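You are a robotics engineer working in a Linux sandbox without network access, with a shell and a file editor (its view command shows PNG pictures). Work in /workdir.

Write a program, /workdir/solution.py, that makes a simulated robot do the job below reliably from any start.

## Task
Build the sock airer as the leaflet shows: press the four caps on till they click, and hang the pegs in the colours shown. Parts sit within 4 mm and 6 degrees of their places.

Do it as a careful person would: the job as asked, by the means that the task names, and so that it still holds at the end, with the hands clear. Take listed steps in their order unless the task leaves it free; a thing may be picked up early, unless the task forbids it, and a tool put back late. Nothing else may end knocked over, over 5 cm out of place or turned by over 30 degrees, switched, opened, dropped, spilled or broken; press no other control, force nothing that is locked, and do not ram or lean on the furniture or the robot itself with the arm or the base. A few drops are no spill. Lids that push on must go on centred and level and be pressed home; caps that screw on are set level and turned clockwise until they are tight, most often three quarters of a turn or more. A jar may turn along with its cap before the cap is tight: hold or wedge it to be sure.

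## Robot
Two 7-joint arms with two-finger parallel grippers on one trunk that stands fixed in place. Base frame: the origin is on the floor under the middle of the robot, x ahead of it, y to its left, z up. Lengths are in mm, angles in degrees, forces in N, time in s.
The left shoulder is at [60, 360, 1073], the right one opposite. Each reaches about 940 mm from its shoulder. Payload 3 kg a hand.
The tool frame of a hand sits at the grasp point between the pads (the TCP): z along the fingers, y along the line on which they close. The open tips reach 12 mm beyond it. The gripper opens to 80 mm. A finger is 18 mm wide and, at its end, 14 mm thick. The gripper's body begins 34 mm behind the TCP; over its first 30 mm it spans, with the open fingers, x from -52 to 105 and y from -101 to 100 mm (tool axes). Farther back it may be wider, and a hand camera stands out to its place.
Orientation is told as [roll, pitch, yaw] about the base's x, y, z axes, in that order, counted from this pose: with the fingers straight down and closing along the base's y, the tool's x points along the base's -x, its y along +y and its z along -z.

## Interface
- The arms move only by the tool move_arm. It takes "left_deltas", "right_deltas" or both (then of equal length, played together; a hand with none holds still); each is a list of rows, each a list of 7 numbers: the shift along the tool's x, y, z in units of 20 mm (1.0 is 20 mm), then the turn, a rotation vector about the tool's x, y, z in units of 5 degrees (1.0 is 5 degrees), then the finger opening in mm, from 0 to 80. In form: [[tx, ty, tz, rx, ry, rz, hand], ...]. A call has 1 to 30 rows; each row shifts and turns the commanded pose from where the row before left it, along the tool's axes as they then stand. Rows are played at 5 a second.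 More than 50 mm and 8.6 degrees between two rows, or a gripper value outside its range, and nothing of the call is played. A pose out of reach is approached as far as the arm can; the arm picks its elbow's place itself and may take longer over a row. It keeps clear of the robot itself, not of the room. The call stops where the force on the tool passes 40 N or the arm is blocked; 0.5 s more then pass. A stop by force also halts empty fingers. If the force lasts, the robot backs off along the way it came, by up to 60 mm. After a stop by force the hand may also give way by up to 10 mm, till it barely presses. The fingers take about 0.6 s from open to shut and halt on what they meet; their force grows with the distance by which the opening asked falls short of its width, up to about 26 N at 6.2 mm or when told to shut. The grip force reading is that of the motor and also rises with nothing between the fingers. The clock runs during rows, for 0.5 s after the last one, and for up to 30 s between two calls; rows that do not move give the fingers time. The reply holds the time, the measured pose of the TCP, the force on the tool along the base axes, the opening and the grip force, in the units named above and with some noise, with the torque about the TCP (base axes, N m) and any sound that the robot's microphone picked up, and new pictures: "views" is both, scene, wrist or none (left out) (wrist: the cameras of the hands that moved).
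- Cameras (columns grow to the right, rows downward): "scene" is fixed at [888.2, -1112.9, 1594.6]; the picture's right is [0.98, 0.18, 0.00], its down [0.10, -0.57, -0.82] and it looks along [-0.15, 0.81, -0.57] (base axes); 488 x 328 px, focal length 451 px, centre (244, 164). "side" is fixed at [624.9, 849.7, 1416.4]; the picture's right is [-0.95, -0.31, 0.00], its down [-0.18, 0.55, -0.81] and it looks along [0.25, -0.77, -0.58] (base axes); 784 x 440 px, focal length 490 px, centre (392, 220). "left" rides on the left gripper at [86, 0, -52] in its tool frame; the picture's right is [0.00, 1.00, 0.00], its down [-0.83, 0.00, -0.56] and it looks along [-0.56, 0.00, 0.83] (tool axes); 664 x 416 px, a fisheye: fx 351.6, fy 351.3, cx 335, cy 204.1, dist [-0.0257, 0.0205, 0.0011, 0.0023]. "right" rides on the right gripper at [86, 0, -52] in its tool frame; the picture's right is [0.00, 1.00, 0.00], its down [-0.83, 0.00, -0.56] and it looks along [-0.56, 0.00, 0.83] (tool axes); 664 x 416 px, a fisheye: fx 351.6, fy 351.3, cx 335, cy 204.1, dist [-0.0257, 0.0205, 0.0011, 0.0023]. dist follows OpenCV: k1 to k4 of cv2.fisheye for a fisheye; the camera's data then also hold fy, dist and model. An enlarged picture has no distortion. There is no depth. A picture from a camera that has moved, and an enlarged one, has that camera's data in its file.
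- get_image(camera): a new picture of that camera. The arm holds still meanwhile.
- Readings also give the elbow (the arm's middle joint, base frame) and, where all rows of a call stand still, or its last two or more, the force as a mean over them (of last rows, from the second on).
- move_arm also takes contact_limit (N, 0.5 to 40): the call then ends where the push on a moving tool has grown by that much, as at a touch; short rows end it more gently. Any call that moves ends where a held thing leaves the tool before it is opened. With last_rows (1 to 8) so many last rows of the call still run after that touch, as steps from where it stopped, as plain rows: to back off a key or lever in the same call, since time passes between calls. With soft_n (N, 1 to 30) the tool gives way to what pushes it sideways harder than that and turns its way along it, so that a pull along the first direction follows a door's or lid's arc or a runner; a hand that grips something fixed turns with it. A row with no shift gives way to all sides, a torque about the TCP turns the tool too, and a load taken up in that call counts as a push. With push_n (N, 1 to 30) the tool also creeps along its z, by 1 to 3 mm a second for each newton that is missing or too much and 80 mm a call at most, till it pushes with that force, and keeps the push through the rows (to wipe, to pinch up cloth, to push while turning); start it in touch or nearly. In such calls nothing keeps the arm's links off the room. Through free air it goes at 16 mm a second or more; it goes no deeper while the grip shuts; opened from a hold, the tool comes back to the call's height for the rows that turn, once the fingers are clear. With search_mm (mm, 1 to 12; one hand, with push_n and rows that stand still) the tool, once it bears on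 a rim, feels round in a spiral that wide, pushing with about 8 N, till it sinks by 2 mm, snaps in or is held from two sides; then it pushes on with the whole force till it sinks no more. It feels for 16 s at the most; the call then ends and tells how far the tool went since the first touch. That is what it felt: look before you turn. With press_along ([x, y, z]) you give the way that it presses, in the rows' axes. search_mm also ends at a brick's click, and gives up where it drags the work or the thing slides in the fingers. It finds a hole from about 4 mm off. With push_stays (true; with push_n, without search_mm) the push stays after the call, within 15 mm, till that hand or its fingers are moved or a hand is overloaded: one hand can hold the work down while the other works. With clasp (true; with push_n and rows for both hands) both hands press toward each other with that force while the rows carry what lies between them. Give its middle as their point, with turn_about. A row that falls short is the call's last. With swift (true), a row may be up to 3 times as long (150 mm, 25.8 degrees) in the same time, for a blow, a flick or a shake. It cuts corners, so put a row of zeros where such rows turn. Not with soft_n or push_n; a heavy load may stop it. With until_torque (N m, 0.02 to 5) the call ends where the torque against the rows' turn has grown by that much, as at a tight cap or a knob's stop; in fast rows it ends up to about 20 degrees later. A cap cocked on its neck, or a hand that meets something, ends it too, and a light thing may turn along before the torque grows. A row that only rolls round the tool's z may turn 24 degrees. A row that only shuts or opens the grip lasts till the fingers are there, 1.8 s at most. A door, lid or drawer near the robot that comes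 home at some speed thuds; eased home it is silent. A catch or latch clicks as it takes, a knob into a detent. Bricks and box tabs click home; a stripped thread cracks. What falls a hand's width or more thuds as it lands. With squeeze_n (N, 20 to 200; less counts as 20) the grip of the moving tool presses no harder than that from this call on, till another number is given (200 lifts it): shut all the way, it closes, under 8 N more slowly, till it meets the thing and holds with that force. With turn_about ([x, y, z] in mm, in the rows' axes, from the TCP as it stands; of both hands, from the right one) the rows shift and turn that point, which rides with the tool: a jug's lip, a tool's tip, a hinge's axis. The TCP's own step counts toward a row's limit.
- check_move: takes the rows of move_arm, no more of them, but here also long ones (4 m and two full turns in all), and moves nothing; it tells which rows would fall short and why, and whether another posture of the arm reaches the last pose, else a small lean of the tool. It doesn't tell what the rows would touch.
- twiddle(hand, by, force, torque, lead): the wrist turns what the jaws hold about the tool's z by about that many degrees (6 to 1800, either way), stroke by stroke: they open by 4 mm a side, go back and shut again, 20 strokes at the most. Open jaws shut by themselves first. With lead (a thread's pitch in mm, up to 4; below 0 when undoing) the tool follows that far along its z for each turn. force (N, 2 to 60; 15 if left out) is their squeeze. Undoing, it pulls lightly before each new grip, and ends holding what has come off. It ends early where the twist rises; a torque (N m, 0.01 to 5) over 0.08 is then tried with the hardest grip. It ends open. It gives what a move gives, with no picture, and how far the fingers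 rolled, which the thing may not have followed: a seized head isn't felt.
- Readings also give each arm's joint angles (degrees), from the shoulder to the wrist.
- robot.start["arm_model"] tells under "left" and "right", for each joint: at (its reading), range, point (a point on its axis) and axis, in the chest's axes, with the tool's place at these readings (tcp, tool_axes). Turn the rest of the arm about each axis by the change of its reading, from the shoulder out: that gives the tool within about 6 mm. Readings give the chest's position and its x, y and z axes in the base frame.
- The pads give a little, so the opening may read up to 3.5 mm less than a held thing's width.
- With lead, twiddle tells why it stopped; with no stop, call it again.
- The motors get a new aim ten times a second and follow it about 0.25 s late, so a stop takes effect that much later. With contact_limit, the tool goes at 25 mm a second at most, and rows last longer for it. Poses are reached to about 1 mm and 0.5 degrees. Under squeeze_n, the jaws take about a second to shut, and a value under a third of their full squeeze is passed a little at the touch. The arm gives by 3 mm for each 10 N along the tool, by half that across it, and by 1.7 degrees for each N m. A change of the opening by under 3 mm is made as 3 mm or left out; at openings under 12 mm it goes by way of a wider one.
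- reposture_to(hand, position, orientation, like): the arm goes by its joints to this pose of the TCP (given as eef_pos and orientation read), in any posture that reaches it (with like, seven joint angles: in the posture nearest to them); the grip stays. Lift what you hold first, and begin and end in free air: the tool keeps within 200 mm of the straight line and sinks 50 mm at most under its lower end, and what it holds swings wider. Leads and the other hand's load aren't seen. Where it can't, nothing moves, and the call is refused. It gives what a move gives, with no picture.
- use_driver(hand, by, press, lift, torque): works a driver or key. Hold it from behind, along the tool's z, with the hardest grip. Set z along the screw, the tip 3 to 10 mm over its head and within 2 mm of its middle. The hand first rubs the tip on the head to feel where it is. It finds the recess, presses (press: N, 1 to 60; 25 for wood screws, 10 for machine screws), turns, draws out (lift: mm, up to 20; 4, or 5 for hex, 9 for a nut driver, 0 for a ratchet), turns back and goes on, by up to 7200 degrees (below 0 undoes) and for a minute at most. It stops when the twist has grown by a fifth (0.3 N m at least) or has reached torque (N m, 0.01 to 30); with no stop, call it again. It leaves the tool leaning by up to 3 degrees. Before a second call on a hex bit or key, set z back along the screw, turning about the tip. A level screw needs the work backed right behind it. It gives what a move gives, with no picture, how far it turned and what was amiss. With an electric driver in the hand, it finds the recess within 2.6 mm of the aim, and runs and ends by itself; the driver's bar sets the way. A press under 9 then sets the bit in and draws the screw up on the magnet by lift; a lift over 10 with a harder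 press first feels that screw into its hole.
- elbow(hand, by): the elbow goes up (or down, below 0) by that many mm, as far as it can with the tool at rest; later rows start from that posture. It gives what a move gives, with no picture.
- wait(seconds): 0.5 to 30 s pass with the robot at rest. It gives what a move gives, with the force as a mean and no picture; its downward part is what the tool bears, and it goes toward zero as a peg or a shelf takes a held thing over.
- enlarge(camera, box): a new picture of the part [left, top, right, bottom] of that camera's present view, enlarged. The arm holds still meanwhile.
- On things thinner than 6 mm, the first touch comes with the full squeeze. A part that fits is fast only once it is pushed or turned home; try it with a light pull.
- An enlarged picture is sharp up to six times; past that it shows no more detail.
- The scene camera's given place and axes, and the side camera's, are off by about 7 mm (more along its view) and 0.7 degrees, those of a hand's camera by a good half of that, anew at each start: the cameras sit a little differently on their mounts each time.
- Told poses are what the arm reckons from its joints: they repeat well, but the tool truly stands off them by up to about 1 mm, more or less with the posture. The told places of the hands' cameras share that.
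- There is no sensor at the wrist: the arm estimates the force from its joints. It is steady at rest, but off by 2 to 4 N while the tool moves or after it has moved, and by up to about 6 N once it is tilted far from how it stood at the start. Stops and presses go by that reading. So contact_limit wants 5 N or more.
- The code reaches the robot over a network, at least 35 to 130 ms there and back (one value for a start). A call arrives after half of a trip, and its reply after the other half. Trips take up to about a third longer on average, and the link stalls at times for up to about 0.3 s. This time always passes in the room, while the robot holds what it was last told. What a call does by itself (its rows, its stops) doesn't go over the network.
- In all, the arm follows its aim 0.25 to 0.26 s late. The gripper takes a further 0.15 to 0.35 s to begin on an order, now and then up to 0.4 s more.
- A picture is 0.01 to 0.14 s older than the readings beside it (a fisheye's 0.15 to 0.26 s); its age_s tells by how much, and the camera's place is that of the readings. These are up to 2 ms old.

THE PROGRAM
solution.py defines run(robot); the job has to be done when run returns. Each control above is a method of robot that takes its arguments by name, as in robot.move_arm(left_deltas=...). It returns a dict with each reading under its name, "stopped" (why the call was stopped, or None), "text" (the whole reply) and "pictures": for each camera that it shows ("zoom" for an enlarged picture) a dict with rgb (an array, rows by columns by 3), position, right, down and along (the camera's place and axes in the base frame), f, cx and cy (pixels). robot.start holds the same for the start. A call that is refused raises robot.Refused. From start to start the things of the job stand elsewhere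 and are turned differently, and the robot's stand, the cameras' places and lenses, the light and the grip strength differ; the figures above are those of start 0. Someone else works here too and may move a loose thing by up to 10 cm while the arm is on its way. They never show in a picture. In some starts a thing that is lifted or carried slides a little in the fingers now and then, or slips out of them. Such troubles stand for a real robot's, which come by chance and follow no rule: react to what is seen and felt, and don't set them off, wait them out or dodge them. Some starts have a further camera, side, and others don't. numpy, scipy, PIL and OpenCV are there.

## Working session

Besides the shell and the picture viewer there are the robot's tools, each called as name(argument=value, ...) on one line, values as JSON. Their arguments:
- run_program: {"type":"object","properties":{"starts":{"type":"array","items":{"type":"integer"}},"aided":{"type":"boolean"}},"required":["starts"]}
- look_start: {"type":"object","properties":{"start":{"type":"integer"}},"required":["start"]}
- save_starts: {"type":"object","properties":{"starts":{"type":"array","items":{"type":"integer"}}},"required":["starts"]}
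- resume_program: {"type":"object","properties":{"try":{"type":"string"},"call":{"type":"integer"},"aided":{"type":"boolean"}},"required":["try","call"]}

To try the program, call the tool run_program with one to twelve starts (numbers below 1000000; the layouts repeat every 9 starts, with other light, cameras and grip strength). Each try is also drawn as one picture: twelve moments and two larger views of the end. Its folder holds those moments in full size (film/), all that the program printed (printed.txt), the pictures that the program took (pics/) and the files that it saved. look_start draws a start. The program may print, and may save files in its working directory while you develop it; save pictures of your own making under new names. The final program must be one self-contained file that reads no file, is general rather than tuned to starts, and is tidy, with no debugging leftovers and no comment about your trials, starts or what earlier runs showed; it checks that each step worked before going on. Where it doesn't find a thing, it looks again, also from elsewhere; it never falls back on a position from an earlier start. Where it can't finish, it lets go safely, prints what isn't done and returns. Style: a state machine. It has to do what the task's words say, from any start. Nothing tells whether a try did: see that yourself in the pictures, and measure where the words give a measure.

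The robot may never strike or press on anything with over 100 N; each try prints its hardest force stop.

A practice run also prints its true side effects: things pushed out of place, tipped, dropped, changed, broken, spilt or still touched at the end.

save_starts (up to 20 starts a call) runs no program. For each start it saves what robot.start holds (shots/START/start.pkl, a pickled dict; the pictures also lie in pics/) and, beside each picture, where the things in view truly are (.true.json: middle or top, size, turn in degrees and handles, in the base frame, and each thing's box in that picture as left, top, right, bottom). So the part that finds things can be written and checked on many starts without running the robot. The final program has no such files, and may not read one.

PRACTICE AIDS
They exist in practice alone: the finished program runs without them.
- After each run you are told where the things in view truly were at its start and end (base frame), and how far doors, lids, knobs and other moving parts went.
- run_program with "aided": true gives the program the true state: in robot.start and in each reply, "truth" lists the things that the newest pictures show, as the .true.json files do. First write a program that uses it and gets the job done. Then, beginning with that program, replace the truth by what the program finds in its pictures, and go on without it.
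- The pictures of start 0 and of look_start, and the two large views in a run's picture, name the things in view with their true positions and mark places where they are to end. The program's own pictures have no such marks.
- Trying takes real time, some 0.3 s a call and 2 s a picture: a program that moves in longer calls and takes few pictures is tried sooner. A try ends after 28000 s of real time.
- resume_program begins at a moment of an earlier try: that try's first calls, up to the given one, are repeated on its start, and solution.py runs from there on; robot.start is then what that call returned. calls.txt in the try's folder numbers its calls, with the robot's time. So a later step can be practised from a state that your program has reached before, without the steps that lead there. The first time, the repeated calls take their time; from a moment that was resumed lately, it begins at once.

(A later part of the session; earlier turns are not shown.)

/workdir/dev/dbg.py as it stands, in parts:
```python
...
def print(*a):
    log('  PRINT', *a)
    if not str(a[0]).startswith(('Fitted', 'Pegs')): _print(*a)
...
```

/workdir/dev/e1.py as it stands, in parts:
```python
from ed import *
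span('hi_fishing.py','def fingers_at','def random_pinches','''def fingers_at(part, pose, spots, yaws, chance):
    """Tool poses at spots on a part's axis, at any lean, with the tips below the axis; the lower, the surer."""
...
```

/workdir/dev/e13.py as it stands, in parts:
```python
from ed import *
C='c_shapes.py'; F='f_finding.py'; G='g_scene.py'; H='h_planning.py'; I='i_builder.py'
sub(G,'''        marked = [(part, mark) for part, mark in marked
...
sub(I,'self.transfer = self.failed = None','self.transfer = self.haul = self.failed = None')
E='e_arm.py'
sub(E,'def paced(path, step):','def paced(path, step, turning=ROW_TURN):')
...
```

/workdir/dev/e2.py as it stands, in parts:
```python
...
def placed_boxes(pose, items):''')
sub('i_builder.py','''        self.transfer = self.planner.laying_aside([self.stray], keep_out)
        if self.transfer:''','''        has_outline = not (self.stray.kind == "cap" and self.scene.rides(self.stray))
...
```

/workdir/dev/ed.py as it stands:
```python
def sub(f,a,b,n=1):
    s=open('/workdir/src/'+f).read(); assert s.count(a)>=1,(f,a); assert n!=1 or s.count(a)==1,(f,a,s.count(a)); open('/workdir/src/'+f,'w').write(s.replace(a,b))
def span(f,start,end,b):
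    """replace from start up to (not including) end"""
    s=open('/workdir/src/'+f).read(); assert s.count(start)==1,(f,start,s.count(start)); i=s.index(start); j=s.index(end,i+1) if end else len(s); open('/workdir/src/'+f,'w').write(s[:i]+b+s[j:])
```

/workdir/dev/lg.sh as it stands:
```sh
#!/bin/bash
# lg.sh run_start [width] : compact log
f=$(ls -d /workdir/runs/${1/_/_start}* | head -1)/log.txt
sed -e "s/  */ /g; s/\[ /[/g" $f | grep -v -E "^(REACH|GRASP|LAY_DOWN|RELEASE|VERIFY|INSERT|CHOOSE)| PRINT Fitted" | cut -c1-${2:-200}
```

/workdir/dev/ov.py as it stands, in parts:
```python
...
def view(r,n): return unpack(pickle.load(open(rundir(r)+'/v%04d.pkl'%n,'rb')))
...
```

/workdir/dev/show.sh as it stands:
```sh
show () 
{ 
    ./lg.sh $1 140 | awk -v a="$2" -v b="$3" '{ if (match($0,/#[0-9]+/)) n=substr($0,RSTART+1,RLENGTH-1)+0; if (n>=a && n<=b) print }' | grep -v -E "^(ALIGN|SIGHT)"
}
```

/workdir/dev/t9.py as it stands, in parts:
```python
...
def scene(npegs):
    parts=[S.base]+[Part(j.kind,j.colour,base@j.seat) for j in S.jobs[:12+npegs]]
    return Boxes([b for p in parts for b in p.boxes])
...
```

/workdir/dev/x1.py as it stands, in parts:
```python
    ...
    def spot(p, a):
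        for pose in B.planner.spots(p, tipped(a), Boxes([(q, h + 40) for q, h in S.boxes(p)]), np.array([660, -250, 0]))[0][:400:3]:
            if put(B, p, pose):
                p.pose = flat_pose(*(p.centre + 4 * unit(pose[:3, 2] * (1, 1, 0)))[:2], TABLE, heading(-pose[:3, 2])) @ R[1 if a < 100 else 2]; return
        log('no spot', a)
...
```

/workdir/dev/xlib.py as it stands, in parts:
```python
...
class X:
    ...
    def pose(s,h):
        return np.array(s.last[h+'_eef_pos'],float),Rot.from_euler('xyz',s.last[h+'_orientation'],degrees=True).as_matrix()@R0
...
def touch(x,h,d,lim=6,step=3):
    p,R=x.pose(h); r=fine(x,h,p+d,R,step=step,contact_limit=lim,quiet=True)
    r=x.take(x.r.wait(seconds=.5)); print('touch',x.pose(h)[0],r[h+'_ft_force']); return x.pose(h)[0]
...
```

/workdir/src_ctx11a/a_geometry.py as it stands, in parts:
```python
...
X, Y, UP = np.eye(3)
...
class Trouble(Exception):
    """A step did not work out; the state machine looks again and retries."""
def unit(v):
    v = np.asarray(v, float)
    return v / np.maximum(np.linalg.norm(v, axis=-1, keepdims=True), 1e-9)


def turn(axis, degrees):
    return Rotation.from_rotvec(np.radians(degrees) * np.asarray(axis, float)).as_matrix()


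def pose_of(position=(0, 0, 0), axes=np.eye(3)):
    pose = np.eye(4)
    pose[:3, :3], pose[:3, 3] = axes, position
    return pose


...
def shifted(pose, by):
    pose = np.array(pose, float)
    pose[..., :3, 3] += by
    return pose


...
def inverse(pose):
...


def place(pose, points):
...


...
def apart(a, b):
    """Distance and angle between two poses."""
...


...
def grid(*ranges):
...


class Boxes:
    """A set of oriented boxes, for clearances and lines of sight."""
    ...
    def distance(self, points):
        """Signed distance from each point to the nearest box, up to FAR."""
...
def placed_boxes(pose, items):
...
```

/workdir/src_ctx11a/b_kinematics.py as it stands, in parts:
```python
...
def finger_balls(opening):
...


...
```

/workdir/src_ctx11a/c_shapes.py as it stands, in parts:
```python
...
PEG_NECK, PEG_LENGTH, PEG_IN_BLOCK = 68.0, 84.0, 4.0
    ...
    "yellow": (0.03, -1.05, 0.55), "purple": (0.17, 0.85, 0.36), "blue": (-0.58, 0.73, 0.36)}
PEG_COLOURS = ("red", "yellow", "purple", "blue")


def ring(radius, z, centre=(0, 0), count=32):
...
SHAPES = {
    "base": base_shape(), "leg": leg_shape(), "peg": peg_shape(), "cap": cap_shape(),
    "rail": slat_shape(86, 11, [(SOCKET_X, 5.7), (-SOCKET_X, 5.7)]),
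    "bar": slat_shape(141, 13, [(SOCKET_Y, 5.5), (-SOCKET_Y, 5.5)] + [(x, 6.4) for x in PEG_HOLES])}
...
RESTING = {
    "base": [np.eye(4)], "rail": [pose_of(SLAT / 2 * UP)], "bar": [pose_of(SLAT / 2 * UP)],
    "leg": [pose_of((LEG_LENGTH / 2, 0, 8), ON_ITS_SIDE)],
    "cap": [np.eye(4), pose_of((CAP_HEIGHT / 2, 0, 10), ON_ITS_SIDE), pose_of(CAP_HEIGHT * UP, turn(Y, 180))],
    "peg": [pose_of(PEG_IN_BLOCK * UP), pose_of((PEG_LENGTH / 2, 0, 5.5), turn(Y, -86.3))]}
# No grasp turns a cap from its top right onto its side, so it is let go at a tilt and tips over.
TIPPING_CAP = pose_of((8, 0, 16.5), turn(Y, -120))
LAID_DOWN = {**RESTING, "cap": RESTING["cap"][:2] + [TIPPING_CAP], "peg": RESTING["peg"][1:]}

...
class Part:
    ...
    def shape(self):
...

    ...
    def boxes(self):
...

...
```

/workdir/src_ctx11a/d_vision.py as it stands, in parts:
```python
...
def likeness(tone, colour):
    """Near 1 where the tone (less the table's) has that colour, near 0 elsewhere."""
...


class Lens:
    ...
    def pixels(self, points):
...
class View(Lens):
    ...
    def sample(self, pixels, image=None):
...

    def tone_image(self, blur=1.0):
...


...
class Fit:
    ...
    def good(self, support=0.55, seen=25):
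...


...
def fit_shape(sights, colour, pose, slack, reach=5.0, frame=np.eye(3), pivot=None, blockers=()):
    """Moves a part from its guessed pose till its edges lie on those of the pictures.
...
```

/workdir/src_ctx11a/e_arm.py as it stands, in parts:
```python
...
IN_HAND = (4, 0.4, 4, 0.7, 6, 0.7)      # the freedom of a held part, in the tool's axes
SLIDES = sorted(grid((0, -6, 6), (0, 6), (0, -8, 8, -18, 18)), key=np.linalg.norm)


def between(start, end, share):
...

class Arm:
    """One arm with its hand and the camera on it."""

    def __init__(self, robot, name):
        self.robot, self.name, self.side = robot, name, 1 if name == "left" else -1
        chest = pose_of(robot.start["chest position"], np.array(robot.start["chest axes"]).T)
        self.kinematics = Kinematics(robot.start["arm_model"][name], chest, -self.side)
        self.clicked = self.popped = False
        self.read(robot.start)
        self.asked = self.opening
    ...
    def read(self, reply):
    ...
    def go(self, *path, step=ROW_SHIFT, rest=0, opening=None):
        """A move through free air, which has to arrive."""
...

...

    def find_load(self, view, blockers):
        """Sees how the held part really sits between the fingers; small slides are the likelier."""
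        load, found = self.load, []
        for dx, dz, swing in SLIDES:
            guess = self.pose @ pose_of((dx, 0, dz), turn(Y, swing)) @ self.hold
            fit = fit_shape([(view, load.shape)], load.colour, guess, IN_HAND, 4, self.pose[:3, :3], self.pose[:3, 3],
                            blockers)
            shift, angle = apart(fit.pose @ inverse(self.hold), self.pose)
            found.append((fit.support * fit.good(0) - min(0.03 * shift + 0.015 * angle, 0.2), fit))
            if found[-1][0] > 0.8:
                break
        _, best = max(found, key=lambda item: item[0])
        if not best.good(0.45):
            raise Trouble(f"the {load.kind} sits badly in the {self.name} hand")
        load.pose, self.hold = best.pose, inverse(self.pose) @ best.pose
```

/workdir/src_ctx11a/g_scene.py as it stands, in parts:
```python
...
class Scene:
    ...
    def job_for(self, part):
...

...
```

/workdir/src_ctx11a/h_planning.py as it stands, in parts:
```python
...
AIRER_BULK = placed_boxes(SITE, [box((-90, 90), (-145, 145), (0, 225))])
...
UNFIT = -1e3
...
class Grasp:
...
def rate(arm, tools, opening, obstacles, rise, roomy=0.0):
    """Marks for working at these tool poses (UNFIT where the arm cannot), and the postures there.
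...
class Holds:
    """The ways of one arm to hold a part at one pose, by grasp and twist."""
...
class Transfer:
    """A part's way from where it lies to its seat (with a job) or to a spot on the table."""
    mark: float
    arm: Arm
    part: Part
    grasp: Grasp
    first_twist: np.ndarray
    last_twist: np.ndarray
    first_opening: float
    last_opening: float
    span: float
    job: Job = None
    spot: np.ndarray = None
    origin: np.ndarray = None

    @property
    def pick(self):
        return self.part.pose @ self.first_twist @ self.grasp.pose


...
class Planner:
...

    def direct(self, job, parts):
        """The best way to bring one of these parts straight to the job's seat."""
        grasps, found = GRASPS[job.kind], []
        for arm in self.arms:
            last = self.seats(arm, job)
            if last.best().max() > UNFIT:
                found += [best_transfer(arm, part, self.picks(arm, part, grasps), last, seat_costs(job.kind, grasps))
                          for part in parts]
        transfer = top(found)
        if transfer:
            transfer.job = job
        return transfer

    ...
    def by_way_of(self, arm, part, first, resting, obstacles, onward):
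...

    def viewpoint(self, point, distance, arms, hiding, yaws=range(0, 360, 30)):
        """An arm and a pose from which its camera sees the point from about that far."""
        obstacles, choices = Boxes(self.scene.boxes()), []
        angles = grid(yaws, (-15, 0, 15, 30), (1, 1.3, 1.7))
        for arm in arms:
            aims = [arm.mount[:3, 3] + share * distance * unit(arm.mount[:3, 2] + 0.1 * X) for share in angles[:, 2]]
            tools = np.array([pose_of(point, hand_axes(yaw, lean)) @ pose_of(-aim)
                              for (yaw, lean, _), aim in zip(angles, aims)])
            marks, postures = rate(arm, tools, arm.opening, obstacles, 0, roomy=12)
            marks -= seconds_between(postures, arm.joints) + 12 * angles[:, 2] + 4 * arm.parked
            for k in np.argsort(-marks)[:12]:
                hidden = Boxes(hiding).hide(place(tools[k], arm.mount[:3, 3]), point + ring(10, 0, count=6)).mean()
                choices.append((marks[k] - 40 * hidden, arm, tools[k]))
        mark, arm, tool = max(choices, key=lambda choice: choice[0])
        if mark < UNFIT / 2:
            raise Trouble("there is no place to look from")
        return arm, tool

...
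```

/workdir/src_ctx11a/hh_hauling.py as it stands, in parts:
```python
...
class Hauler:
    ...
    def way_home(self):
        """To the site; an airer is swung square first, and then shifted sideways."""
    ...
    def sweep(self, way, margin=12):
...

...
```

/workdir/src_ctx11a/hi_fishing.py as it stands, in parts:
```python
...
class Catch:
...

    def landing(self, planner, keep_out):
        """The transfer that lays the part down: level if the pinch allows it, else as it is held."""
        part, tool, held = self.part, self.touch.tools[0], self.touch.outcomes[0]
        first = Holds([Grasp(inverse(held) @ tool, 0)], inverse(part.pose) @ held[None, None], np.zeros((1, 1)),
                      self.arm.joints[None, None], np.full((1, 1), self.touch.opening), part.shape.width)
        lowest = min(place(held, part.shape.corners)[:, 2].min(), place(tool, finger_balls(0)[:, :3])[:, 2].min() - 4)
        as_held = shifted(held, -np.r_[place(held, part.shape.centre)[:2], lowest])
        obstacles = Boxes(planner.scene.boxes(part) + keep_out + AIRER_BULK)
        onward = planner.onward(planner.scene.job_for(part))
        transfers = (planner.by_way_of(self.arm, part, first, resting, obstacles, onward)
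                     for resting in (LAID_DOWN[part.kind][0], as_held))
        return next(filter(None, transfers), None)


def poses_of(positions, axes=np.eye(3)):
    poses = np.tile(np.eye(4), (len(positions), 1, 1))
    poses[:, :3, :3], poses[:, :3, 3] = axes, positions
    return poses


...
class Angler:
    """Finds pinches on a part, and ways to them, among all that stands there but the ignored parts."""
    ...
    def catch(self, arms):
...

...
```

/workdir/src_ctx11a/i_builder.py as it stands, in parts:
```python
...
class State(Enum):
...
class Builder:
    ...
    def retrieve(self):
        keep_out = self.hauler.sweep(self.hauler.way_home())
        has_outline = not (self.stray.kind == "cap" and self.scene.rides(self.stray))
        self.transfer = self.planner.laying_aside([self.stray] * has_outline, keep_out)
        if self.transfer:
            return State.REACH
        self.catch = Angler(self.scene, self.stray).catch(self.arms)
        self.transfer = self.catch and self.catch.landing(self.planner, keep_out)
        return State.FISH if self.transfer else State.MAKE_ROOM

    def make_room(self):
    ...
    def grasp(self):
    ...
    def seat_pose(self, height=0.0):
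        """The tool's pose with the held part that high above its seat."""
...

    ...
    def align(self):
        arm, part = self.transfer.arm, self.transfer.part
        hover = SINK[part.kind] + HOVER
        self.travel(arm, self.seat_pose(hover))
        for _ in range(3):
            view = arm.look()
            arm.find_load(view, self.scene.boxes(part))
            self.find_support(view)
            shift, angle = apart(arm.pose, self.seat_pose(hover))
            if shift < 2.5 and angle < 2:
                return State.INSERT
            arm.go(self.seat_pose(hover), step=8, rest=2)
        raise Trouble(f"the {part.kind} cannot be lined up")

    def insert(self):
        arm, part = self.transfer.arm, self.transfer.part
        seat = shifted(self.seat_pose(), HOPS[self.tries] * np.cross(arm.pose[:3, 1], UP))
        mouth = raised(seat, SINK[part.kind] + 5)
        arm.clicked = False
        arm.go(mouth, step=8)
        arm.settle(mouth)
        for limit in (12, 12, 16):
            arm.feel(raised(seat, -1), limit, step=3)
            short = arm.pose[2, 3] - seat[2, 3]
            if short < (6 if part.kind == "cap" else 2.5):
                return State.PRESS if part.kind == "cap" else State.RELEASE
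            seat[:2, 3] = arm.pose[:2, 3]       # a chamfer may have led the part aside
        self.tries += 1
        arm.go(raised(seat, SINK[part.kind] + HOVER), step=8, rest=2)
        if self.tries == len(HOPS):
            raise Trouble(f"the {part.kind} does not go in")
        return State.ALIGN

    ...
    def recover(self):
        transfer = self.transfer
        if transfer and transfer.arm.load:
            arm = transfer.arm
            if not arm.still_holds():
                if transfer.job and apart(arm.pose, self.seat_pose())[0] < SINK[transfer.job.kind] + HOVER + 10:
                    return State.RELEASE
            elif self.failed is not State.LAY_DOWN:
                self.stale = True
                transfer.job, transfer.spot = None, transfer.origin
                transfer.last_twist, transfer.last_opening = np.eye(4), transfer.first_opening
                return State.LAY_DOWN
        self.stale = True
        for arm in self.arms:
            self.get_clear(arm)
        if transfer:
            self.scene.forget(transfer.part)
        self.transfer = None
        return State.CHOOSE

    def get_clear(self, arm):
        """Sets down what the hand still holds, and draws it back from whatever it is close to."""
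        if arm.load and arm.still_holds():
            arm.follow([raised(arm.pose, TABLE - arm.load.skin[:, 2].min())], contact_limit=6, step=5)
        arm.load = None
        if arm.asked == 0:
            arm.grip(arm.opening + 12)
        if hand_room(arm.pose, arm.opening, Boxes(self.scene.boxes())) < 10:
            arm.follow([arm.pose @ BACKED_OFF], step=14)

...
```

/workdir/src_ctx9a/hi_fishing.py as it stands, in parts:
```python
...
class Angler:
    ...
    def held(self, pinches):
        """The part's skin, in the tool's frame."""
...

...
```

```bash
cd /workdir/dev; cat > e20.py <<'E'
from ed import *
sub('c_shapes.py','''LAID_DOWN = {**RESTING, "cap": RESTING["cap"][:2] + [TIPPING_CAP], "peg": RESTING["peg"][1:]}''',
'''TIPPING_PEG = pose_of((24, 0, 2), turn(Y, -35))
LAID_DOWN = {**RESTING, "cap": RESTING["cap"][:2] + [TIPPING_CAP], "peg": RESTING["peg"][1:] + [TIPPING_PEG]}''')
sub('c_shapes.py','''# No grasp turns a cap from its top right onto its side, so it is let go at a tilt and tips over.''',
'''# What the hand cannot turn right onto its side is let go at a tilt, and tips over.''')
sub('c_shapes.py','''PEG_COLOURS = ("red", "yellow", "purple", "blue")
''','''PEG_COLOURS = ("red", "yellow", "purple", "blue")
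PEG_FADE = {"red": 0.2, "yellow": 0.55, "purple": 0.25, "blue": 0.4}      # the likeness that is left on a peg's outline
''')
sub('e_arm.py','''SLIDES = sorted(grid((0, -6, 6), (0, 6), (0, -8, 8, -18, 18)), key=np.linalg.norm)
''','''SLIDES = sorted(grid((0, -6, 6), (0, 6), (0, -8, 8, -18, 18)), key=np.linalg.norm)
FACING_CAMERA = turn(Y, -59)            # axes in the tool's frame whose z runs from the camera to the TCP
''')
span('e_arm.py','''    def find_load(self, view, blockers):''',None,'''    def fit_load(self, view, guess, blockers):
        load, axes, tcp = self.load, self.pose[:3, :3], self.pose[:3, 3]
        if load.kind != "peg":
            return fit_shape([(view, load.shape)], load.colour, guess, IN_HAND, 4, axes, tcp, blockers)
        # A peg points away from the camera, so its edges tell little of its swing and its distance.
        swung, shows = swung_to_tip(view, load.colour, guess, axes[:, 1])
        if shows is None:
            return Fit(guess)
        slack = (4, 0.4, 0.05 if shows else 4, 0.7, 0.01, 0.7)
        fit = fit_shape([(view, load.shape)], load.colour, swung, slack, 4, axes @ FACING_CAMERA, tcp, blockers)
        return replace(fit, pose=swung_to_tip(view, load.colour, fit.pose, axes[:, 1])[0])

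    def find_load(self, view, blockers):
        """Sees how the held part really sits between the fingers; small slides are the likelier."""
        load, found = self.load, []
        for dx, dz, swing in SLIDES:
            fit = self.fit_load(view, self.pose @ pose_of((dx, 0, dz), turn(Y, swing)) @ self.hold, blockers)
            shift, angle = apart(fit.pose @ inverse(self.hold), self.pose)
            found.append((fit.support * fit.good(0) - min(0.03 * shift + 0.015 * angle, 0.2), fit))
            if found[-1][0] > 0.8:
                break
        _, best = max(found, key=lambda item: item[0])
        if not best.good(0.45):
            load.askew = True
            raise Trouble(f"the {load.kind} sits badly in the {self.name} hand")
        load.pose, self.hold = best.pose, inverse(self.pose) @ best.pose
''')
sub('e_arm.py','''class Arm:
''','''def swung_to_tip(view, colour, pose, jaws):
    """Swings a held peg about the line of the jaws till its tip lies where its colour ends.

    Also tells whether the tip shows beside the head; None if it ought to, and does not.
    """
    head = place(pose, (PEG_NECK + PEG_LENGTH) / 2 * UP)
    tip = pose[:3, 3] + 2.5 * unit(np.cross(pose[:3, 2], jaws)) + np.outer(np.linspace(-4, 4, 9), jaws)
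    swings = np.linspace(-30, 30, 241)
    tips = np.array([head + (tip - head) @ turn(jaws, swing).T for swing in swings])
    beside = np.cross(head - view.eye, unit(tips[:, 4] - view.eye)) @ jaws
    coloured = likeness(view.sample(view.pixels(tips), view.tone_image(0.7)), colour).max(1)
    end = np.argmax(np.cumsum(np.where(beside > 0, coloured, 1) - PEG_FADE[colour]))
    if beside[end] < 13.5:
        return pose, False if beside[swings == 0] < 16 else None
    swing = swings[end] * min(1, abs(swings[end]) / 4)       # a slight swing is mostly blur
    return pose_of(head, turn(jaws, swing)) @ pose_of(-head) @ pose, True


class Arm:
''')
E
python3 e20.py; cat > t39.py <<'E'
exec(open('/workdir/dev/ov.py').read().split("if __name__")[0])
import time
C=[c for c in pickle.load(open('inhand.pkl','rb')) if c[1]['kind']=='peg']
rows=[]; last={}
for r,f,t in C:
    first=f['n']-last.get(r,-99)>12; last[r]=f['n']
    v=view(r,f['n']); tool=pose_of(f['pivot'],f['frame'])
    a=object.__new__(Arm); a.pose=tool; a.name='x'; a.load=Part('peg',f['colour'],f['pose']); a.hold=h=inverse(tool)@f['pose']
    t0=time.process_time()
    try: a.find_load(v,f['blockers']); p=a.load.pose
    except Trouble as e: print(r,f['n'],e,first); continue
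    d=a.hold@inverse(h); sw=Rotation.from_matrix(d[:3,:3]).as_rotvec(degrees=True)
    err=t and np.linalg.norm(place(p,SHAPES['peg'].centre)-t['centre'])
    if abs(sw[1])>3 or np.linalg.norm(d[:3,3])>2.5: print(r,f['n'],f['colour'],first,d[:3,3],sw,t and t['tilt'],err,'%.1fs'%(time.process_time()-t0))
    if t and t['tilt']<=1 and first: rows.append((f['colour'],(p[:3,3]-t['centre'])[:2]@unit(tool[:2,0]),time.process_time()-t0))
for c in PEG_COLOURS:
    E=np.array([e[1:] for e in rows if e[0]==c]); print(c,len(E),'mean',E.mean(0),'sd',E.std(0),'max',np.abs(E).max(0))
E
export OMP_NUM_THREADS=1; python3 t39.py
```

```text
025_103 371 purple False [-0.81  0.14 -0.18] [-0.12  5.    0.06] 4 1.065299662136776 0.1s
025_104 379 purple True [-2.55  0.48  1.76] [0.24 0.   0.24] 0 3.5100521295132583 1.7s
025_105 427 blue False [ 0.26 -0.12 -0.33] [0.2  4.02 0.03] 4 2.9514621989530876 1.6s
025_105 434 blue False [-0.84  0.27 -0.09] [0.55 6.75 0.11] 6 2.98447708999378 1.9s
025_105 436 blue False [ 0.19  0.13 -0.55] [0.05 3.56 0.  ] 3 2.0252119676747813 0.3s
025_106 497 purple False [-0.98 -0.13 -0.4 ] [-0.12  6.75 -0.02] 6 0.48530289699173923 0.1s
025_106 531 blue True [-0.43  0.04 -0.08] [-2.31  3.12 -0.33] 4 0.7044762449018103 0.1s
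025_106 570 red True [-0.54  0.22 -0.27] [-0.8   3.58 -0.03] 3 0.4139041180234643 0.1s
025_106 633 yellow True [ 0.47 -0.26  0.04] [-2.87 -4.25 -0.19] 6 0.5754835652616204 0.1s
030_302 399 purple False [-0.44  0.06 -0.06] [0.18 4.   0.13] 3 0.08062554260744699 0.1s
030_302 426 blue False [ 0.22 -0.08 -0.29] [ 0.07  4.06 -0.  ] None None 1.4s
030_302 433 blue False [-0.49 -0.01 -0.53] [-0.05  9.56 -0.03] None None 1.3s
030_302 435 blue False [ 0.13  0.14 -0.47] [-0.4   3.81 -0.03] None None 1.4s
030_303 457 purple True [-2.6   0.11  1.77] [-0.27  0.63 -0.12] 1 3.8544927683215353 1.1s
030_303 459 purple False [-3.29 -0.03  0.15] [ 0.12 22.14  0.12] 22 1.6571372158185964 1.3s
030_304 496 blue False [ 0.33  0.06 -0.24] [0.22 4.   0.08] 4 1.5271790477068259 1.6s
030_304 536 red True [-0.3   0.6  -0.04] [-0.29  3.12 -0.04] 2 0.3330586580069269 0.0s
030_306 485 purple True [-3.17  0.15  2.43] [0.1  0.31 0.06] 0 4.660486923338814 1.3s
030_306 523 blue False [ 0.28  0.03 -0.49] [-0.27  3.56 -0.08] None None 1.2s
030_306 531 blue False [-0.91  0.01  0.04] [-0.11  7.5  -0.01] None None 1.4s
030_306 533 blue False [-0.6   0.17  0.07] [0.4  5.25 0.1 ] None None 1.3s
030_307 385 purple True [-2.2   0.21  1.29] [-0.45  0.5  -0.21] 1 3.4312606208856966 1.4s
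030_307 403 purple True [-1.96  0.38  1.64] [0.17 0.75 0.21] 0 3.2875494104527196 1.4s
030_307 405 purple False [ 0.63  0.01 -1.31] [0.12 4.   0.08] 3 1.5766024897705864 1.5s
030_307 414 purple False [ 0.74  0.22 -1.2 ] [-0.02  3.75  0.08] 3 1.0769182960821424 1.5s
030_308 480 blue False [-0.53  0.05  0.11] [ 0.03  6.   -0.04] 6 1.1816394075455923 1.4s
030_308 490 blue False [-3.84  0.13 -0.24] [-0.36 49.56  0.06] None None 1.7s
030_308 571 blue False [ 1.17 -0.09 -0.86] [-0.39  3.64 -0.11] None None 1.6s
030_308 578 blue False [-1.3   0.09 -0.25] [-0.24 10.31 -0.04] None None 1.8s
030_311 445 blue False [-0.81  0.26 -0.21] [0.69 5.77 0.12] None None 1.7s
030_311 452 blue False [-0.94 -0.12 -0.35] [-0.88  6.27 -0.14] None None 1.5s
030_311 454 blue False [ 0.22  0.09 -0.53] [0.21 3.31 0.01] None None 1.8s
030_311 461 blue False [-1.09 -0.03 -0.34] [-0.24  8.   -0.02] None None 1.6s
030_311 463 blue False [-0.51  0.02 -0.15] [0.37 4.   0.04] None None 1.9s
030_311 472 blue False [ 0.96  0.24 -1.04] [0.53 4.5  0.07] None None 1.6s
red 33 mean [-0.12  0.09] sd [0.69 0.22] max [1.35 1.32]
yellow 33 mean [0.01 0.06] sd [0.85 0.05] max [2.02 0.28]
purple 35 mean [-0.04  0.62] sd [0.69 0.7 ] max [1.59 1.87]
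blue 18 mean [-0.15  0.29] sd [0.78 0.54] max [1.82 1.85]
```

```bash
cd /workdir/dev; grep -h TROUBLE ../runs/030_*/log.txt | sed 's/[0-9.]\+/N/g' | cut -c1-110 | sort | uniq -c | sort -rn; source show.sh; show 030_306 545 2000 | grep -E "TROUBLE|HAUL|FALLEN|!!|WAY|PLAN|PRINT" | head -60
```

```text
     11   TROUBLE no hand can fetch the blue peg
      4   TROUBLE the peg is not where it was
      3   TROUBLE the leg has slipped from the left hand
      2   TROUBLE the right arm did not arrive: stopped in row N (right hand): the arm was blocked (forearm on somethi
      2   TROUBLE the right arm did not arrive: out of reach
      2   TROUBLE the peg has slipped from the right hand
      1   TROUBLE there is no clear way for the right arm
      1   TROUBLE the right arm did not arrive: stopped in row N (right hand): the force on the tool passed its limit 
      1   TROUBLE the rail has slipped from the left hand
      1   TROUBLE the purple peg N of the far bar is not in its place
      1   TROUBLE the near bar is not where it was
      1   TROUBLE the leg is not where it was
      1   TROUBLE the left arm did not arrive: stopped in row N (left hand): the arm was blocked (forearm on something
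      1   TROUBLE the cap is not where it was
      1   TROUBLE the cap has slipped from the right hand
      1   TROUBLE the blue peg N of the far bar is not in its place
      1   TROUBLE the base is not where it was
 FALLEN peg blue [797.2 -13.3 756.7] axis [-95. -10. 31.] askew
 FALLEN peg blue [797.8 -13.4 756. ] axis [-95. -9. 31.] askew
 HAUL right [677.9 12. ] 1 -> [688. 143.] 1 cpu 17
 FALLEN peg blue [799. 93.6 758. ] axis [-75. 57. 33.] askew
 FALLEN peg blue [800.7 94.2 754.8] axis [-74. 57. 35.] askew
 HAUL left [687.6 138.7] 1 -> [768.8 60. ] -89 cpu 13
 FALLEN peg blue [913.7 -74.7 748.2] axis [-16. -99. 6.] 
 HAUL left [768.3 61. ] -87 -> [688.4 137.4] 0 cpu 7
 FALLEN peg blue [913.5 -75.9 748.2] axis [-16. -99. 6.] 
 HAUL left [688.6 137.1] -1 -> [688. 3.] -1 cpu 1
 FALLEN peg blue [913.6 -74.2 748.2] axis [-14. -99. 6.] 
 PLAN right peg (836,-292) y135 l9 -> blue peg 3 of the far bar (761,-17) y178 l9 m61 o32/32 cpu 1s
 TROUBLE no hand can fetch the blue peg
 PRINT Setback in MAKE_ROOM: no hand can fetch the blue peg
 FALLEN peg blue [913.5 -74.2 748.2] axis [-13. -99. 6.] 
 TROUBLE no hand can fetch the blue peg
 PRINT Setback in MAKE_ROOM: no hand can fetch the blue peg
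 FALLEN peg blue [913.4 -74.3 748.2] axis [-14. -99. 6.] 
 TROUBLE no hand can fetch the blue peg
 PRINT Setback in MAKE_ROOM: no hand can fetch the blue peg
 FALLEN peg blue [913.7 -74.3 748.2] axis [-14. -99. 6.] 
 TROUBLE no hand can fetch the blue peg
 PRINT Setback in MAKE_ROOM: no hand can fetch the blue peg
 FALLEN peg blue [913.1 -74.1 748.2] axis [-13. -99. 6.] 
 TROUBLE no hand can fetch the blue peg
 PRINT Setback in MAKE_ROOM: no hand can fetch the blue peg
 FALLEN peg blue [913.3 -73.6 748.2] axis [-13. -99. 6.] 
 TROUBLE no hand can fetch the blue peg
 PRINT Setback in MAKE_ROOM: no hand can fetch the blue peg
 FALLEN peg blue [913. -74.1 748.2] axis [-13. -99. 6.] 
 TROUBLE no hand can fetch the blue peg
 PRINT Setback in MAKE_ROOM: no hand can fetch the blue peg
 FALLEN peg blue [913.6 -74.4 748.2] axis [-14. -99. 6.] 
 TROUBLE no hand can fetch the blue peg
 PRINT Setback in MAKE_ROOM: no hand can fetch the blue peg
 FALLEN peg blue [888.7 -86.5 769.5] axis [57. -61. -56.] askew
 FALLEN peg blue [915. -74.9 748.2] axis [-15. -99. 6.] 
 TROUBLE no hand can fetch the blue peg
 PRINT Setback in MAKE_ROOM: no hand can fetch the blue peg
 FALLEN peg blue [913. -74.1 748.2] axis [-13. -99. 6.] 
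 TROUBLE no hand can fetch the blue peg
 PRINT Setback in MAKE_ROOM: no hand can fetch the blue peg
 FALLEN peg blue [889.9 -87.5 769.6] axis [56. -59. -58.] askew
 FALLEN peg blue [915.6 -74.8 748.2] axis [-16. -99. 6.] 
 TROUBLE no hand can fetch the blue peg
 PRINT halt make_room no hand can fetch the blue peg
 PRINT halted at 764
```

```bash
cd /workdir/dev; cat > e21.py <<'E'
from ed import *
span('hi_fishing.py','''
    def landing(self, planner, keep_out):''','''

def poses_of(''','')
sub('h_planning.py','''    def viewpoint(self, point''','''    def landing(self, arm, part, tool, held, opening, keep_out):
        """The transfer that lays down a part which is held so: level if the grasp allows it, else as it is."""
        first = Holds([Grasp(inverse(held) @ tool, 0)], inverse(part.pose) @ held[None, None], np.zeros((1, 1)),
                      arm.joints[None, None], np.full((1, 1), opening), part.shape.width)
        lowest = min(place(held, part.shape.corners)[:, 2].min(), place(tool, finger_balls(0)[:, :3])[:, 2].min() - 4)
        as_held = shifted(held, -np.r_[place(held, part.shape.centre)[:2], lowest])
        obstacles, onward = Boxes(self.scene.boxes(part) + keep_out + AIRER_BULK), self.onward(self.scene.job_for(part))
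        transfers = (self.by_way_of(arm, part, first, resting, obstacles, onward)
                     for resting in (*LAID_DOWN[part.kind], as_held))
        return next(filter(None, transfers), None)

    def viewpoint(self, point''')
sub('i_builder.py','''        self.catch = Angler(self.scene, self.stray).catch(self.arms)
        self.transfer = self.catch and self.catch.landing(self.planner, keep_out)
        return State.FISH if self.transfer else State.MAKE_ROOM
''','''        catch = self.catch = Angler(self.scene, self.stray).catch(self.arms)
        if catch:
            (tool,), (held,), opening = catch.touch.tools, catch.touch.outcomes, catch.touch.opening
            self.transfer = self.planner.landing(catch.arm, catch.part, tool, held, opening, keep_out)
        return State.FISH if self.transfer else State.MAKE_ROOM
''')
sub('i_builder.py','''        for limit in (12, 12, 16):
''','''        for limit in (10,) if part.kind == "peg" else (12, 12, 16):     # a peg swings in the fingers if it is forced
''')
sub('i_builder.py','''            elif self.failed is not State.LAY_DOWN:
                self.stale = True
                transfer.job, transfer.spot = None, transfer.origin
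                transfer.last_twist, transfer.last_opening = np.eye(4), transfer.first_opening
                return State.LAY_DOWN
''','''            elif transfer.layings < 3:
                self.stale, self.transfer = True, self.way_back(transfer)
                return State.LAY_DOWN
''')
sub('i_builder.py','''    def get_clear(self, arm):''','''    def way_back(self, transfer):
        """A part that sits as it was grasped goes back where it was; any other goes to a free spot."""
        arm, part = transfer.arm, transfer.part
        back = replace(transfer, spot=transfer.origin, last_twist=np.eye(4), last_opening=transfer.first_opening)
        shift, angle = apart(inverse(arm.hold), transfer.grasp.pose)
        if part.askew or self.failed in (State.INSERT, State.LAY_DOWN) or shift > 4 or angle > 8:
            keep_out = self.hauler.sweep(self.hauler.way_home()) + placed_boxes(part.pose, [])
            back = self.planner.landing(arm, part, arm.pose, part.pose, arm.opening + 14, keep_out) or back
        return replace(back, job=None, origin=transfer.origin, layings=transfer.layings + 1)

    def get_clear(self, arm):''')
sub('i_builder.py',''' + placed_boxes(part.pose, [])''','')
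sub('h_planning.py','''    origin: np.ndarray = None
''','''    origin: np.ndarray = None
    layings: int = 0     # how often the part was to be put down after a setback
''')
E
python3 e21.py; source show.sh; show 030_308 470 520 | cut -c1-150
```

```text
 #471 t=816 r 8.0 [831.0, -350.9, 827.1] F [0.4, 0.4, 2.2] w 31.9 
 #475 t=819 r [830.8, -353.0, 827.6] F [1.3, 1.6, 1.7] w 18.8 
 !! #478 blue dolly peg is at [761.0, -29.0, 1003.0] model [759.4 -27.2 1002. ] HELD
 load #478 peg best 0.84 slid [2.7 0.5 -1.5] [-0. -5.5 0.1] err [-3.2 1.3 1.2] cpu 1.1
 fit #478 bar 0.83/363 e0.8 moved [0.5 0.3 0. ] [-0. 0. 0.1] err [-1.5 1.1 0. ]
 load #480 peg best 0.93 slid [-0.3 0. 0.2] [0.2 0.9 0. ] err [-3.3 0.9 0.5] cpu 0.2
 fit #480 bar 0.83/341 e0.8 moved [0. -0.2 0. ] [0. 0. 0.] err [-1.4 0.9 0. ]
 #485 t=832 r 12 [758.1, -27.3, 1025.7] F [1.8, 1.0, 4.0] w 18.8 STOP 
 #486 t=833 r 12 [758.2, -27.1, 1025.4] F [1.6, 0.5, 3.9] w 18.8 STOP 
 #487 t=838 r 16 [758.1, -27.3, 962.9] F [3.0, 1.7, 13.3] w 19.0 
 !! #490 blue dolly peg is at [785.0, -29.0, 1015.0] model [758.3 -27.5 1002. ] HELD
 load #490 peg best 0.71 slid [0.8 -0.3 -2.8] [-1.1 37.2 0. ] err [-2.8 1.1 -1.5] cpu 0.7
 fit #490 bar 0.79/313 e0.8 moved [-0.2 0.1 -0. ] [0. 0. 0.1] err [-0.7 1. 0. ]
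 TROUBLE the right arm did not arrive: out of reach
 PRINT Setback in ALIGN: the right arm did not arrive: out of reach
RECOVER #491 t=845
 TROUBLE the right arm did not arrive: out of reach
 PRINT Setback in LAY_DOWN: the right arm did not arrive: out of reach
RECOVER #492 t=846
 #493 t=850 r 6 [763.4, -57.8, 968.1] F [3.8, 0.6, 1.4] w 18.8 STOP 
LOOK_ROUND #495 t=853
TAKE_STOCK #504 t=871
 STOCK {'peg': 6} base [685.6 -6.1] 0 cpu 5
 FALLEN peg blue [781.2 -56.1 765.2] axis [93. 2. -38.] askew
LOOK_CLOSER #504 t=871
TAKE_STOCK #511 t=894
 STOCK {'peg': 6} base [684.9 -3.4] 0 cpu 8
 FALLEN peg blue [783.6 -55.7 765.6] axis [90. 0. -44.] askew
RETRIEVE #511 t=894
MAKE_ROOM #511 t=894
 HAUL right [684.9 -3.4] 0 -> [765.3 -83. ] -90 cpu 20
MOVE_BASE #511 t=894
 TROUBLE there is no clear way for the right arm
 PRINT Setback in MOVE_BASE: there is no clear way for the right arm
RECOVER #511 t=894
LOOK_ROUND #511 t=894
TAKE_STOCK #520 t=938
 STOCK {'peg': 6} base [684.9 -1.6] 0 cpu 5
 FALLEN peg blue [784.1 -55.1 765.5] axis [89. -5. -45.] askew
LOOK_CLOSER #520 t=938
```

```bash
cd /workdir/dev; cat > e22.py <<'E'
from ed import *
sub('i_builder.py','''                return State.INSERT
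            arm.go(self.seat_pose(hover), step=8, rest=2)
''','''                return State.INSERT
            if angle > 10 and not self.planner.can_work_at(arm, self.seat_pose(), hover):
                raise Trouble(f"the {part.kind} has slid too far in the fingers")
            arm.go(self.seat_pose(hover), step=8, rest=2)
''')
sub('h_planning.py','''    def direct(self, job, parts):''','''    def can_work_at(self, arm, tool, rise):
        return rate(arm, [tool], arm.opening, Boxes(self.scene.boxes(arm.load)), rise)[0][0] > UNFIT

    def direct(self, job, parts):''')
E
python3 e22.py; source show.sh; grep -h -B6 -A2 "blocked" ../runs/030_start300/log.txt ../runs/030_start303/log.txt | sed -e "s/  */ /g" | cut -c1-230; show 030_303 60 76
```

```text
CHOOSE #568 t=996
RETRIEVE #568 t=996
 PLAN right peg (717,-189) y65 l-18 -> SPOT (684,-326) y149 l-3 m40 o64/32 cpu 1s
REACH #568 t=996
 fit #570 peg 0.93/88 e0.9 moved [-0.3 -0.9 2. ] [-0.8 -0.1 -0.2] err [-0.8 0.2 -0.3]
GRASP #570 t=1012
 #574 t=1016 r [717.2, -196.6, 786.2] F [0.2, -0.2, -0.8] w 64.9 STOPPED stopped in row 1 (right hand): the arm was blocked (forearm on something outside); the commanded pose is now the measured one 
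 TROUBLE the right arm did not arrive: stopped in row 1 (right hand): the arm was blocked (forearm on something outside); the commanded pose is now the measured one
 PRINT Setback in GRASP: the right arm did not arrive: stopped in row 1 (right hand): the arm was blocked (forearm on something outside); the commanded pose is now the measured one
RECOVER #574 t=1016
CHOOSE #574 t=1016
--
CHOOSE #590 t=1052
RETRIEVE #590 t=1052
 PLAN right peg (717,-189) y65 l-18 -> SPOT (684,-326) y149 l-3 m40 o64/32 cpu 1s
REACH #590 t=1052
 fit #592 peg 0.90/87 e0.9 moved [-0.3 -0.4 2. ] [-0.5 -0.8 -0.4] err [-0.7 0.7 -0.4]
GRASP #592 t=1068
 #596 t=1072 r [716.5, -196.9, 784.9] F [-0.1, -0.7, -0.1] w 64.9 STOPPED stopped in row 1 (right hand): the arm was blocked (forearm on something outside); the commanded pose is now the measured one 
 TROUBLE the right arm did not arrive: stopped in row 1 (right hand): the arm was blocked (forearm on something outside); the commanded pose is now the measured one
 PRINT Setback in GRASP: the right arm did not arrive: stopped in row 1 (right hand): the arm was blocked (forearm on something outside); the commanded pose is now the measured one
RECOVER #596 t=1072
CHOOSE #596 t=1072
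--
CHOOSE #270 t=474
 PLAN left rail (674,300) y-92 l10 -> right rail (686,-124) y179 l9 m60 o34/34 cpu 0s
SIGHT_SEAT #270 t=474
 fit #272 leg 1.00/32 e1.0 moved [0.5 0.8 0. ] [-0. -0. -0.4] err [1.2 1.5 0. ]
 fit #274 leg 0.79/66 e0.9 moved [0.4 1. 0. ] [-0.2 -0.7 0.2] err [1.3 0.9 0. ]
REACH #274 t=484
 #275 t=488 l [683.3, 289.7, 810.7] F [-0.1, 0.7, 0.7] w 34.3 STOPPED stopped in row 19 (left hand): the arm was blocked (forearm on something outside); the commanded pose is now the measured one 
 TROUBLE the left arm did not arrive: stopped in row 19 (left hand): the arm was blocked (forearm on something outside); the commanded pose is now the measured one
 PRINT Setback in REACH: the left arm did not arrive: stopped in row 19 (left hand): the arm was blocked (forearm on something outside); the commanded pose is now the measured one
RECOVER #275 t=488
CHOOSE #275 t=488
 #61 t=105 r [693.6, -6.6, 756.0] F [-2.2, -0.5, 0.7] w 25.3 
 #64 t=112 r 8.0 [700.5, -419.9, 755.9] F [-2.3, -1.0, 3.6] w 25.3 
BRING_HOME #66 t=115
 HAUL right [855.7 -9.1] -8 -> [688. 3.] 0 cpu 1
MOVE_BASE #66 t=115
 fit #68 base 0.70/448 e0.8 moved [0.1 1.7 0. ] [0. 0. 0.1] err [0.9 0.6 -0.1]
 #70 t=124 r 8.0 [780.3, 3.3, 762.8] F [-1.9, -1.0, 3.4] w 80.1 
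 #72 t=129 r [604.3, 2.8, 761.3] F [-0.6, 0.4, 3.9] w 80.1 STOPPED stopped in row 2 (right hand): the force on the tool passed its limit at 
 TROUBLE the right arm did not arrive: stopped in row 2 (right hand): the force on the tool passed its limit at 40 N (the readings are from 
 PRINT Setback in MOVE_BASE: the right arm did not arrive: stopped in row 2 (right hand): the force on the tool passed its limit at 40 N (th
RECOVER #72 t=129
LOOK_ROUND #73 t=130
```

```bash
cd /workdir; cat src/b_kinematics.py
```

```text
# --------------------------------------------------------------------------
# The arm's kinematics and bulk
# --------------------------------------------------------------------------

TIP = 12.1            # how far the finger tips reach beyond the TCP
FINGER_HALF = 9.0     # half of a finger's width
REST_POSTURE = np.array([0.0, 30.0, 0.0, 120.0, 0.0, 40.0, 0.0])
ELBOW_BEND = 46.0     # least bend of the elbow; straighter, the arm sticks


def balls(points, radius):
    return np.c_[points, np.full(len(points), radius)]


def finger_balls(opening):
    tips = grid((-7, 0, 7), (2, 7, 12.4), (10.1, 4, -3))
    shanks = grid((-6, 6), (5, 16), (-14,)), grid((-6, 6), (8, 22), (-27,))
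    one = np.vstack([balls(tips, 2), balls(shanks[0], 5), balls(shanks[1], 6)])
    one[:, 1] += opening / 2
    return np.vstack([one, one * (1, -1, 1, 1)])


PALM_BALLS = np.vstack([
    balls(grid((-9, 9), np.linspace(-88, 88, 9), (-48,)), 14),
    balls(grid((0,), np.linspace(-72, 72, 5), (-78,)), 32),
    balls(grid((-38,), (-14, 14), (-58, -78, -98)), 15),
    [(92, 0, -62, 21), (70, 0, -82, 11), (50, 0, -96, 11)],
    balls(grid((0,), (0,), (-130, -170, -210, -245)), 52),
    balls(grid((0,), (-60, 60), (-122,)), 30)])


def hand_boxes(opening):
    """What the hand hides from its own camera, in the tool frame."""
    items = [box((-32, 32), (-102, 102), (-105, -38)), box((-18, 18), (-102, 102), (-40, -33))]
    for side in (1, -1):
        inner = opening / 2
        items.append(box((-9.5, 9.5), (side * inner, side * (inner + 14.5)), (-10, 9.5)))
        items.append(box((-11, 11), (side * (inner + 6), side * (inner + 28)), (-36, -6)))
    return items


class Kinematics:
    """Forward and inverse kinematics of one arm, for many poses at a time."""

    def __init__(self, model, chest, inward):
        self.at = np.array(model["at"], float)
        self.low, self.high = np.array(model["range"], float).T
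        self.points = place(chest, model["point"])
        self.axes = unit(np.array(model["axis"]) @ chest[:3, :3].T)
        axes = Rotation.from_matrix(np.array(model["tool_axes"]).T).as_matrix()
        self.tool = chest @ pose_of(model["tcp"], axes)
        self.shoulder = self.points[0]
        self.link_balls = self._link_balls(inward)

    def _link_balls(self, inward):
        """Balls round the forearm and wrist; the forearm's strut lies on the inner side."""
        wrist, back = self.points[5], unit(self.points[3] - self.points[5])
        along = self.axes[4] * np.sign(self.axes[4] @ back)
        strut = self.axes[5] * np.sign(self.axes[5] @ self.axes[3]) * inward
        spots = [(0, -5, 58), (0, 35, 58), (0, 75, 55), (55, 85, 42), (110, 80, 40), (165, 55, 52),
                 (215, 10, 62), (280, 0, 62), (345, 0, 62)]
        items = [(*(wrist + a * along + b * strut), r) for a, b, r in spots]
        return np.array(items + [(*(self.points[3] + b * strut), 68) for b in (-50, 50)])

    def links(self, joints):
        """The motion of each link from the model's posture: (7, n, 4, 4)."""
        motion, result = np.broadcast_to(np.eye(4), (len(joints), 4, 4)), []
        for point, axis, angle in zip(self.points, self.axes, np.radians(joints - self.at).T):
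            cross = np.cross(np.eye(3), axis)
            step = np.tile(np.eye(4), (len(joints), 1, 1))
            step[:, :3, :3] += (np.sin(angle)[:, None, None] * cross
                                + (1 - np.cos(angle))[:, None, None] * (cross @ cross))
            step[:, :3, 3] = point - step[:, :3, :3] @ point
            motion = motion @ step
            result.append(motion)
        return np.array(result)

    def _linearised(self, joints, poses):
        links = self.links(joints)
        tool = links[-1] @ self.tool
        axes = np.einsum("jnab,jb->nja", links[:, :, :3, :3], self.axes)
        points = np.einsum("jnab,jb->nja", links[:, :, :3, :3], self.points)
        points += links[:, :, :3, 3].transpose(1, 0, 2)
        jacobian = np.concatenate([np.cross(axes, tool[:, None, :3, 3] - points) / 400, axes], 2)
        turns = Rotation.from_matrix(poses[:, :3, :3] @ tool[:, :3, :3].transpose(0, 2, 1)).as_rotvec()
        return jacobian.transpose(0, 2, 1), np.c_[(poses[:, :3, 3] - tool[:, :3, 3]) / 400, turns]

    def first_guess(self, poses):
        joints = np.tile(self.at, (len(poses), 1))
        joints[:, :6] = (0, 35, 0, 95, 0, 50)
        offset = poses[:, :3, 3] - self.shoulder
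        joints[:, 0] = np.degrees(np.arctan2(offset[:, 1], offset[:, 0])) * np.sign(self.axes[0][2])
        links = self.links(joints)
        change = (links[-1] @ self.tool)[:, :3, :3].transpose(0, 2, 1) @ poses[:, :3, :3]
        roll = np.degrees(np.arctan2(change[:, 1, 0] - change[:, 0, 1], change[:, 0, 0] + change[:, 1, 1]))
        middle = (self.low[6] + self.high[6]) / 2
        roll *= np.sign(self.axes[6] @ self.tool[:3, 2])
        joints[:, 6] = middle + wrapped(joints[:, 6] + roll - middle)
        return joints

    def solve(self, poses, guess=None, rounds=30):
        """The postures that the arm would take at these poses, and their margins in degrees."""
        poses = np.asarray(poses)
        joints = self.first_guess(poses) if guess is None else np.array(guess, float)
        for _ in range(rounds):
            jacobian, error = self._linearised(joints, poses)
            pull = -0.4 * np.radians(joints - REST_POSTURE)
            rest = error - np.einsum("nab,nb->na", jacobian, pull)
            gram = jacobian @ jacobian.transpose(0, 2, 1) + 1e-4 * np.eye(6)
            step = pull + np.einsum("nab,na->nb", jacobian, np.linalg.solve(gram, rest[..., None])[..., 0])
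            joints += np.degrees(step / np.maximum(1, np.abs(step).max(1, keepdims=True) / 0.35))
            joints[:, 3] = np.maximum(joints[:, 3], ELBOW_BEND - 10)
        margins = np.minimum(joints - self.low, self.high - joints).min(1) - 8
        margins = np.minimum(margins, joints[:, 3] - ELBOW_BEND)
        missed = np.linalg.norm(self._linearised(joints, poses)[1], axis=1) > 0.02
        return joints, np.where(missed, -90.0, margins)

    def arm_balls(self, joints):
        """Centres of the forearm's balls in these postures: (n, balls, 3)."""
        forearm = self.links(joints)[4]
        return self.link_balls[:, :3] @ forearm[:, :3, :3].transpose(0, 2, 1) + forearm[:, None, :3, 3]
```

```bash
cd /workdir/dev; export OMP_NUM_THREADS=1; tail -c 900 ../runs/030_start300/calls.txt | head -5; ls ../runs/030_start300 | grep -v pkl; sed -n '572,575p' ../runs/030_start300/calls.txt | cut -c1-600; ls ../runs/030_start300/s05*; ls ../runs/030_start303/s02*
```

```text
0 s move_arm
681 1247.7 s move_arm
682 1249.5 s move_arm
683 1250.3 s move_arm
684 1251.5 s move_arm
calls.txt
film
film.png
log.txt
pics
printed.txt
solution.py
572 1014.0 s move_arm
573 1014.8 s move_arm
574 1015.6 s move_arm
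575 1020.5 s move_arm
../runs/030_start300/s0502.pkl
../runs/030_start300/s0511.pkl
../runs/030_start300/s0518.pkl
../runs/030_start300/s0527.pkl
../runs/030_start300/s0537.pkl
../runs/030_start300/s0549.pkl
../runs/030_start300/s0550.pkl
../runs/030_start300/s0552.pkl
../runs/030_start300/s0561.pkl
../runs/030_start300/s0568.pkl
../runs/030_start300/s0574.pkl
../runs/030_start300/s0583.pkl
../runs/030_start300/s0590.pkl
../runs/030_start300/s0596.pkl
../runs/030_start303/s0202.pkl
../runs/030_start303/s0212.pkl
../runs/030_start303/s0228.pkl
../runs/030_start303/s0230.pkl
../runs/030_start303/s0242.pkl
../runs/030_start303/s0252.pkl
../runs/030_start303/s0262.pkl
../runs/030_start303/s0270.pkl
../runs/030_start303/s0274.pkl
../runs/030_start303/s0275.pkl
../runs/030_start303/s0285.pkl
../runs/030_start303/s0289.pkl
../runs/030_start303/s0298.pkl
```

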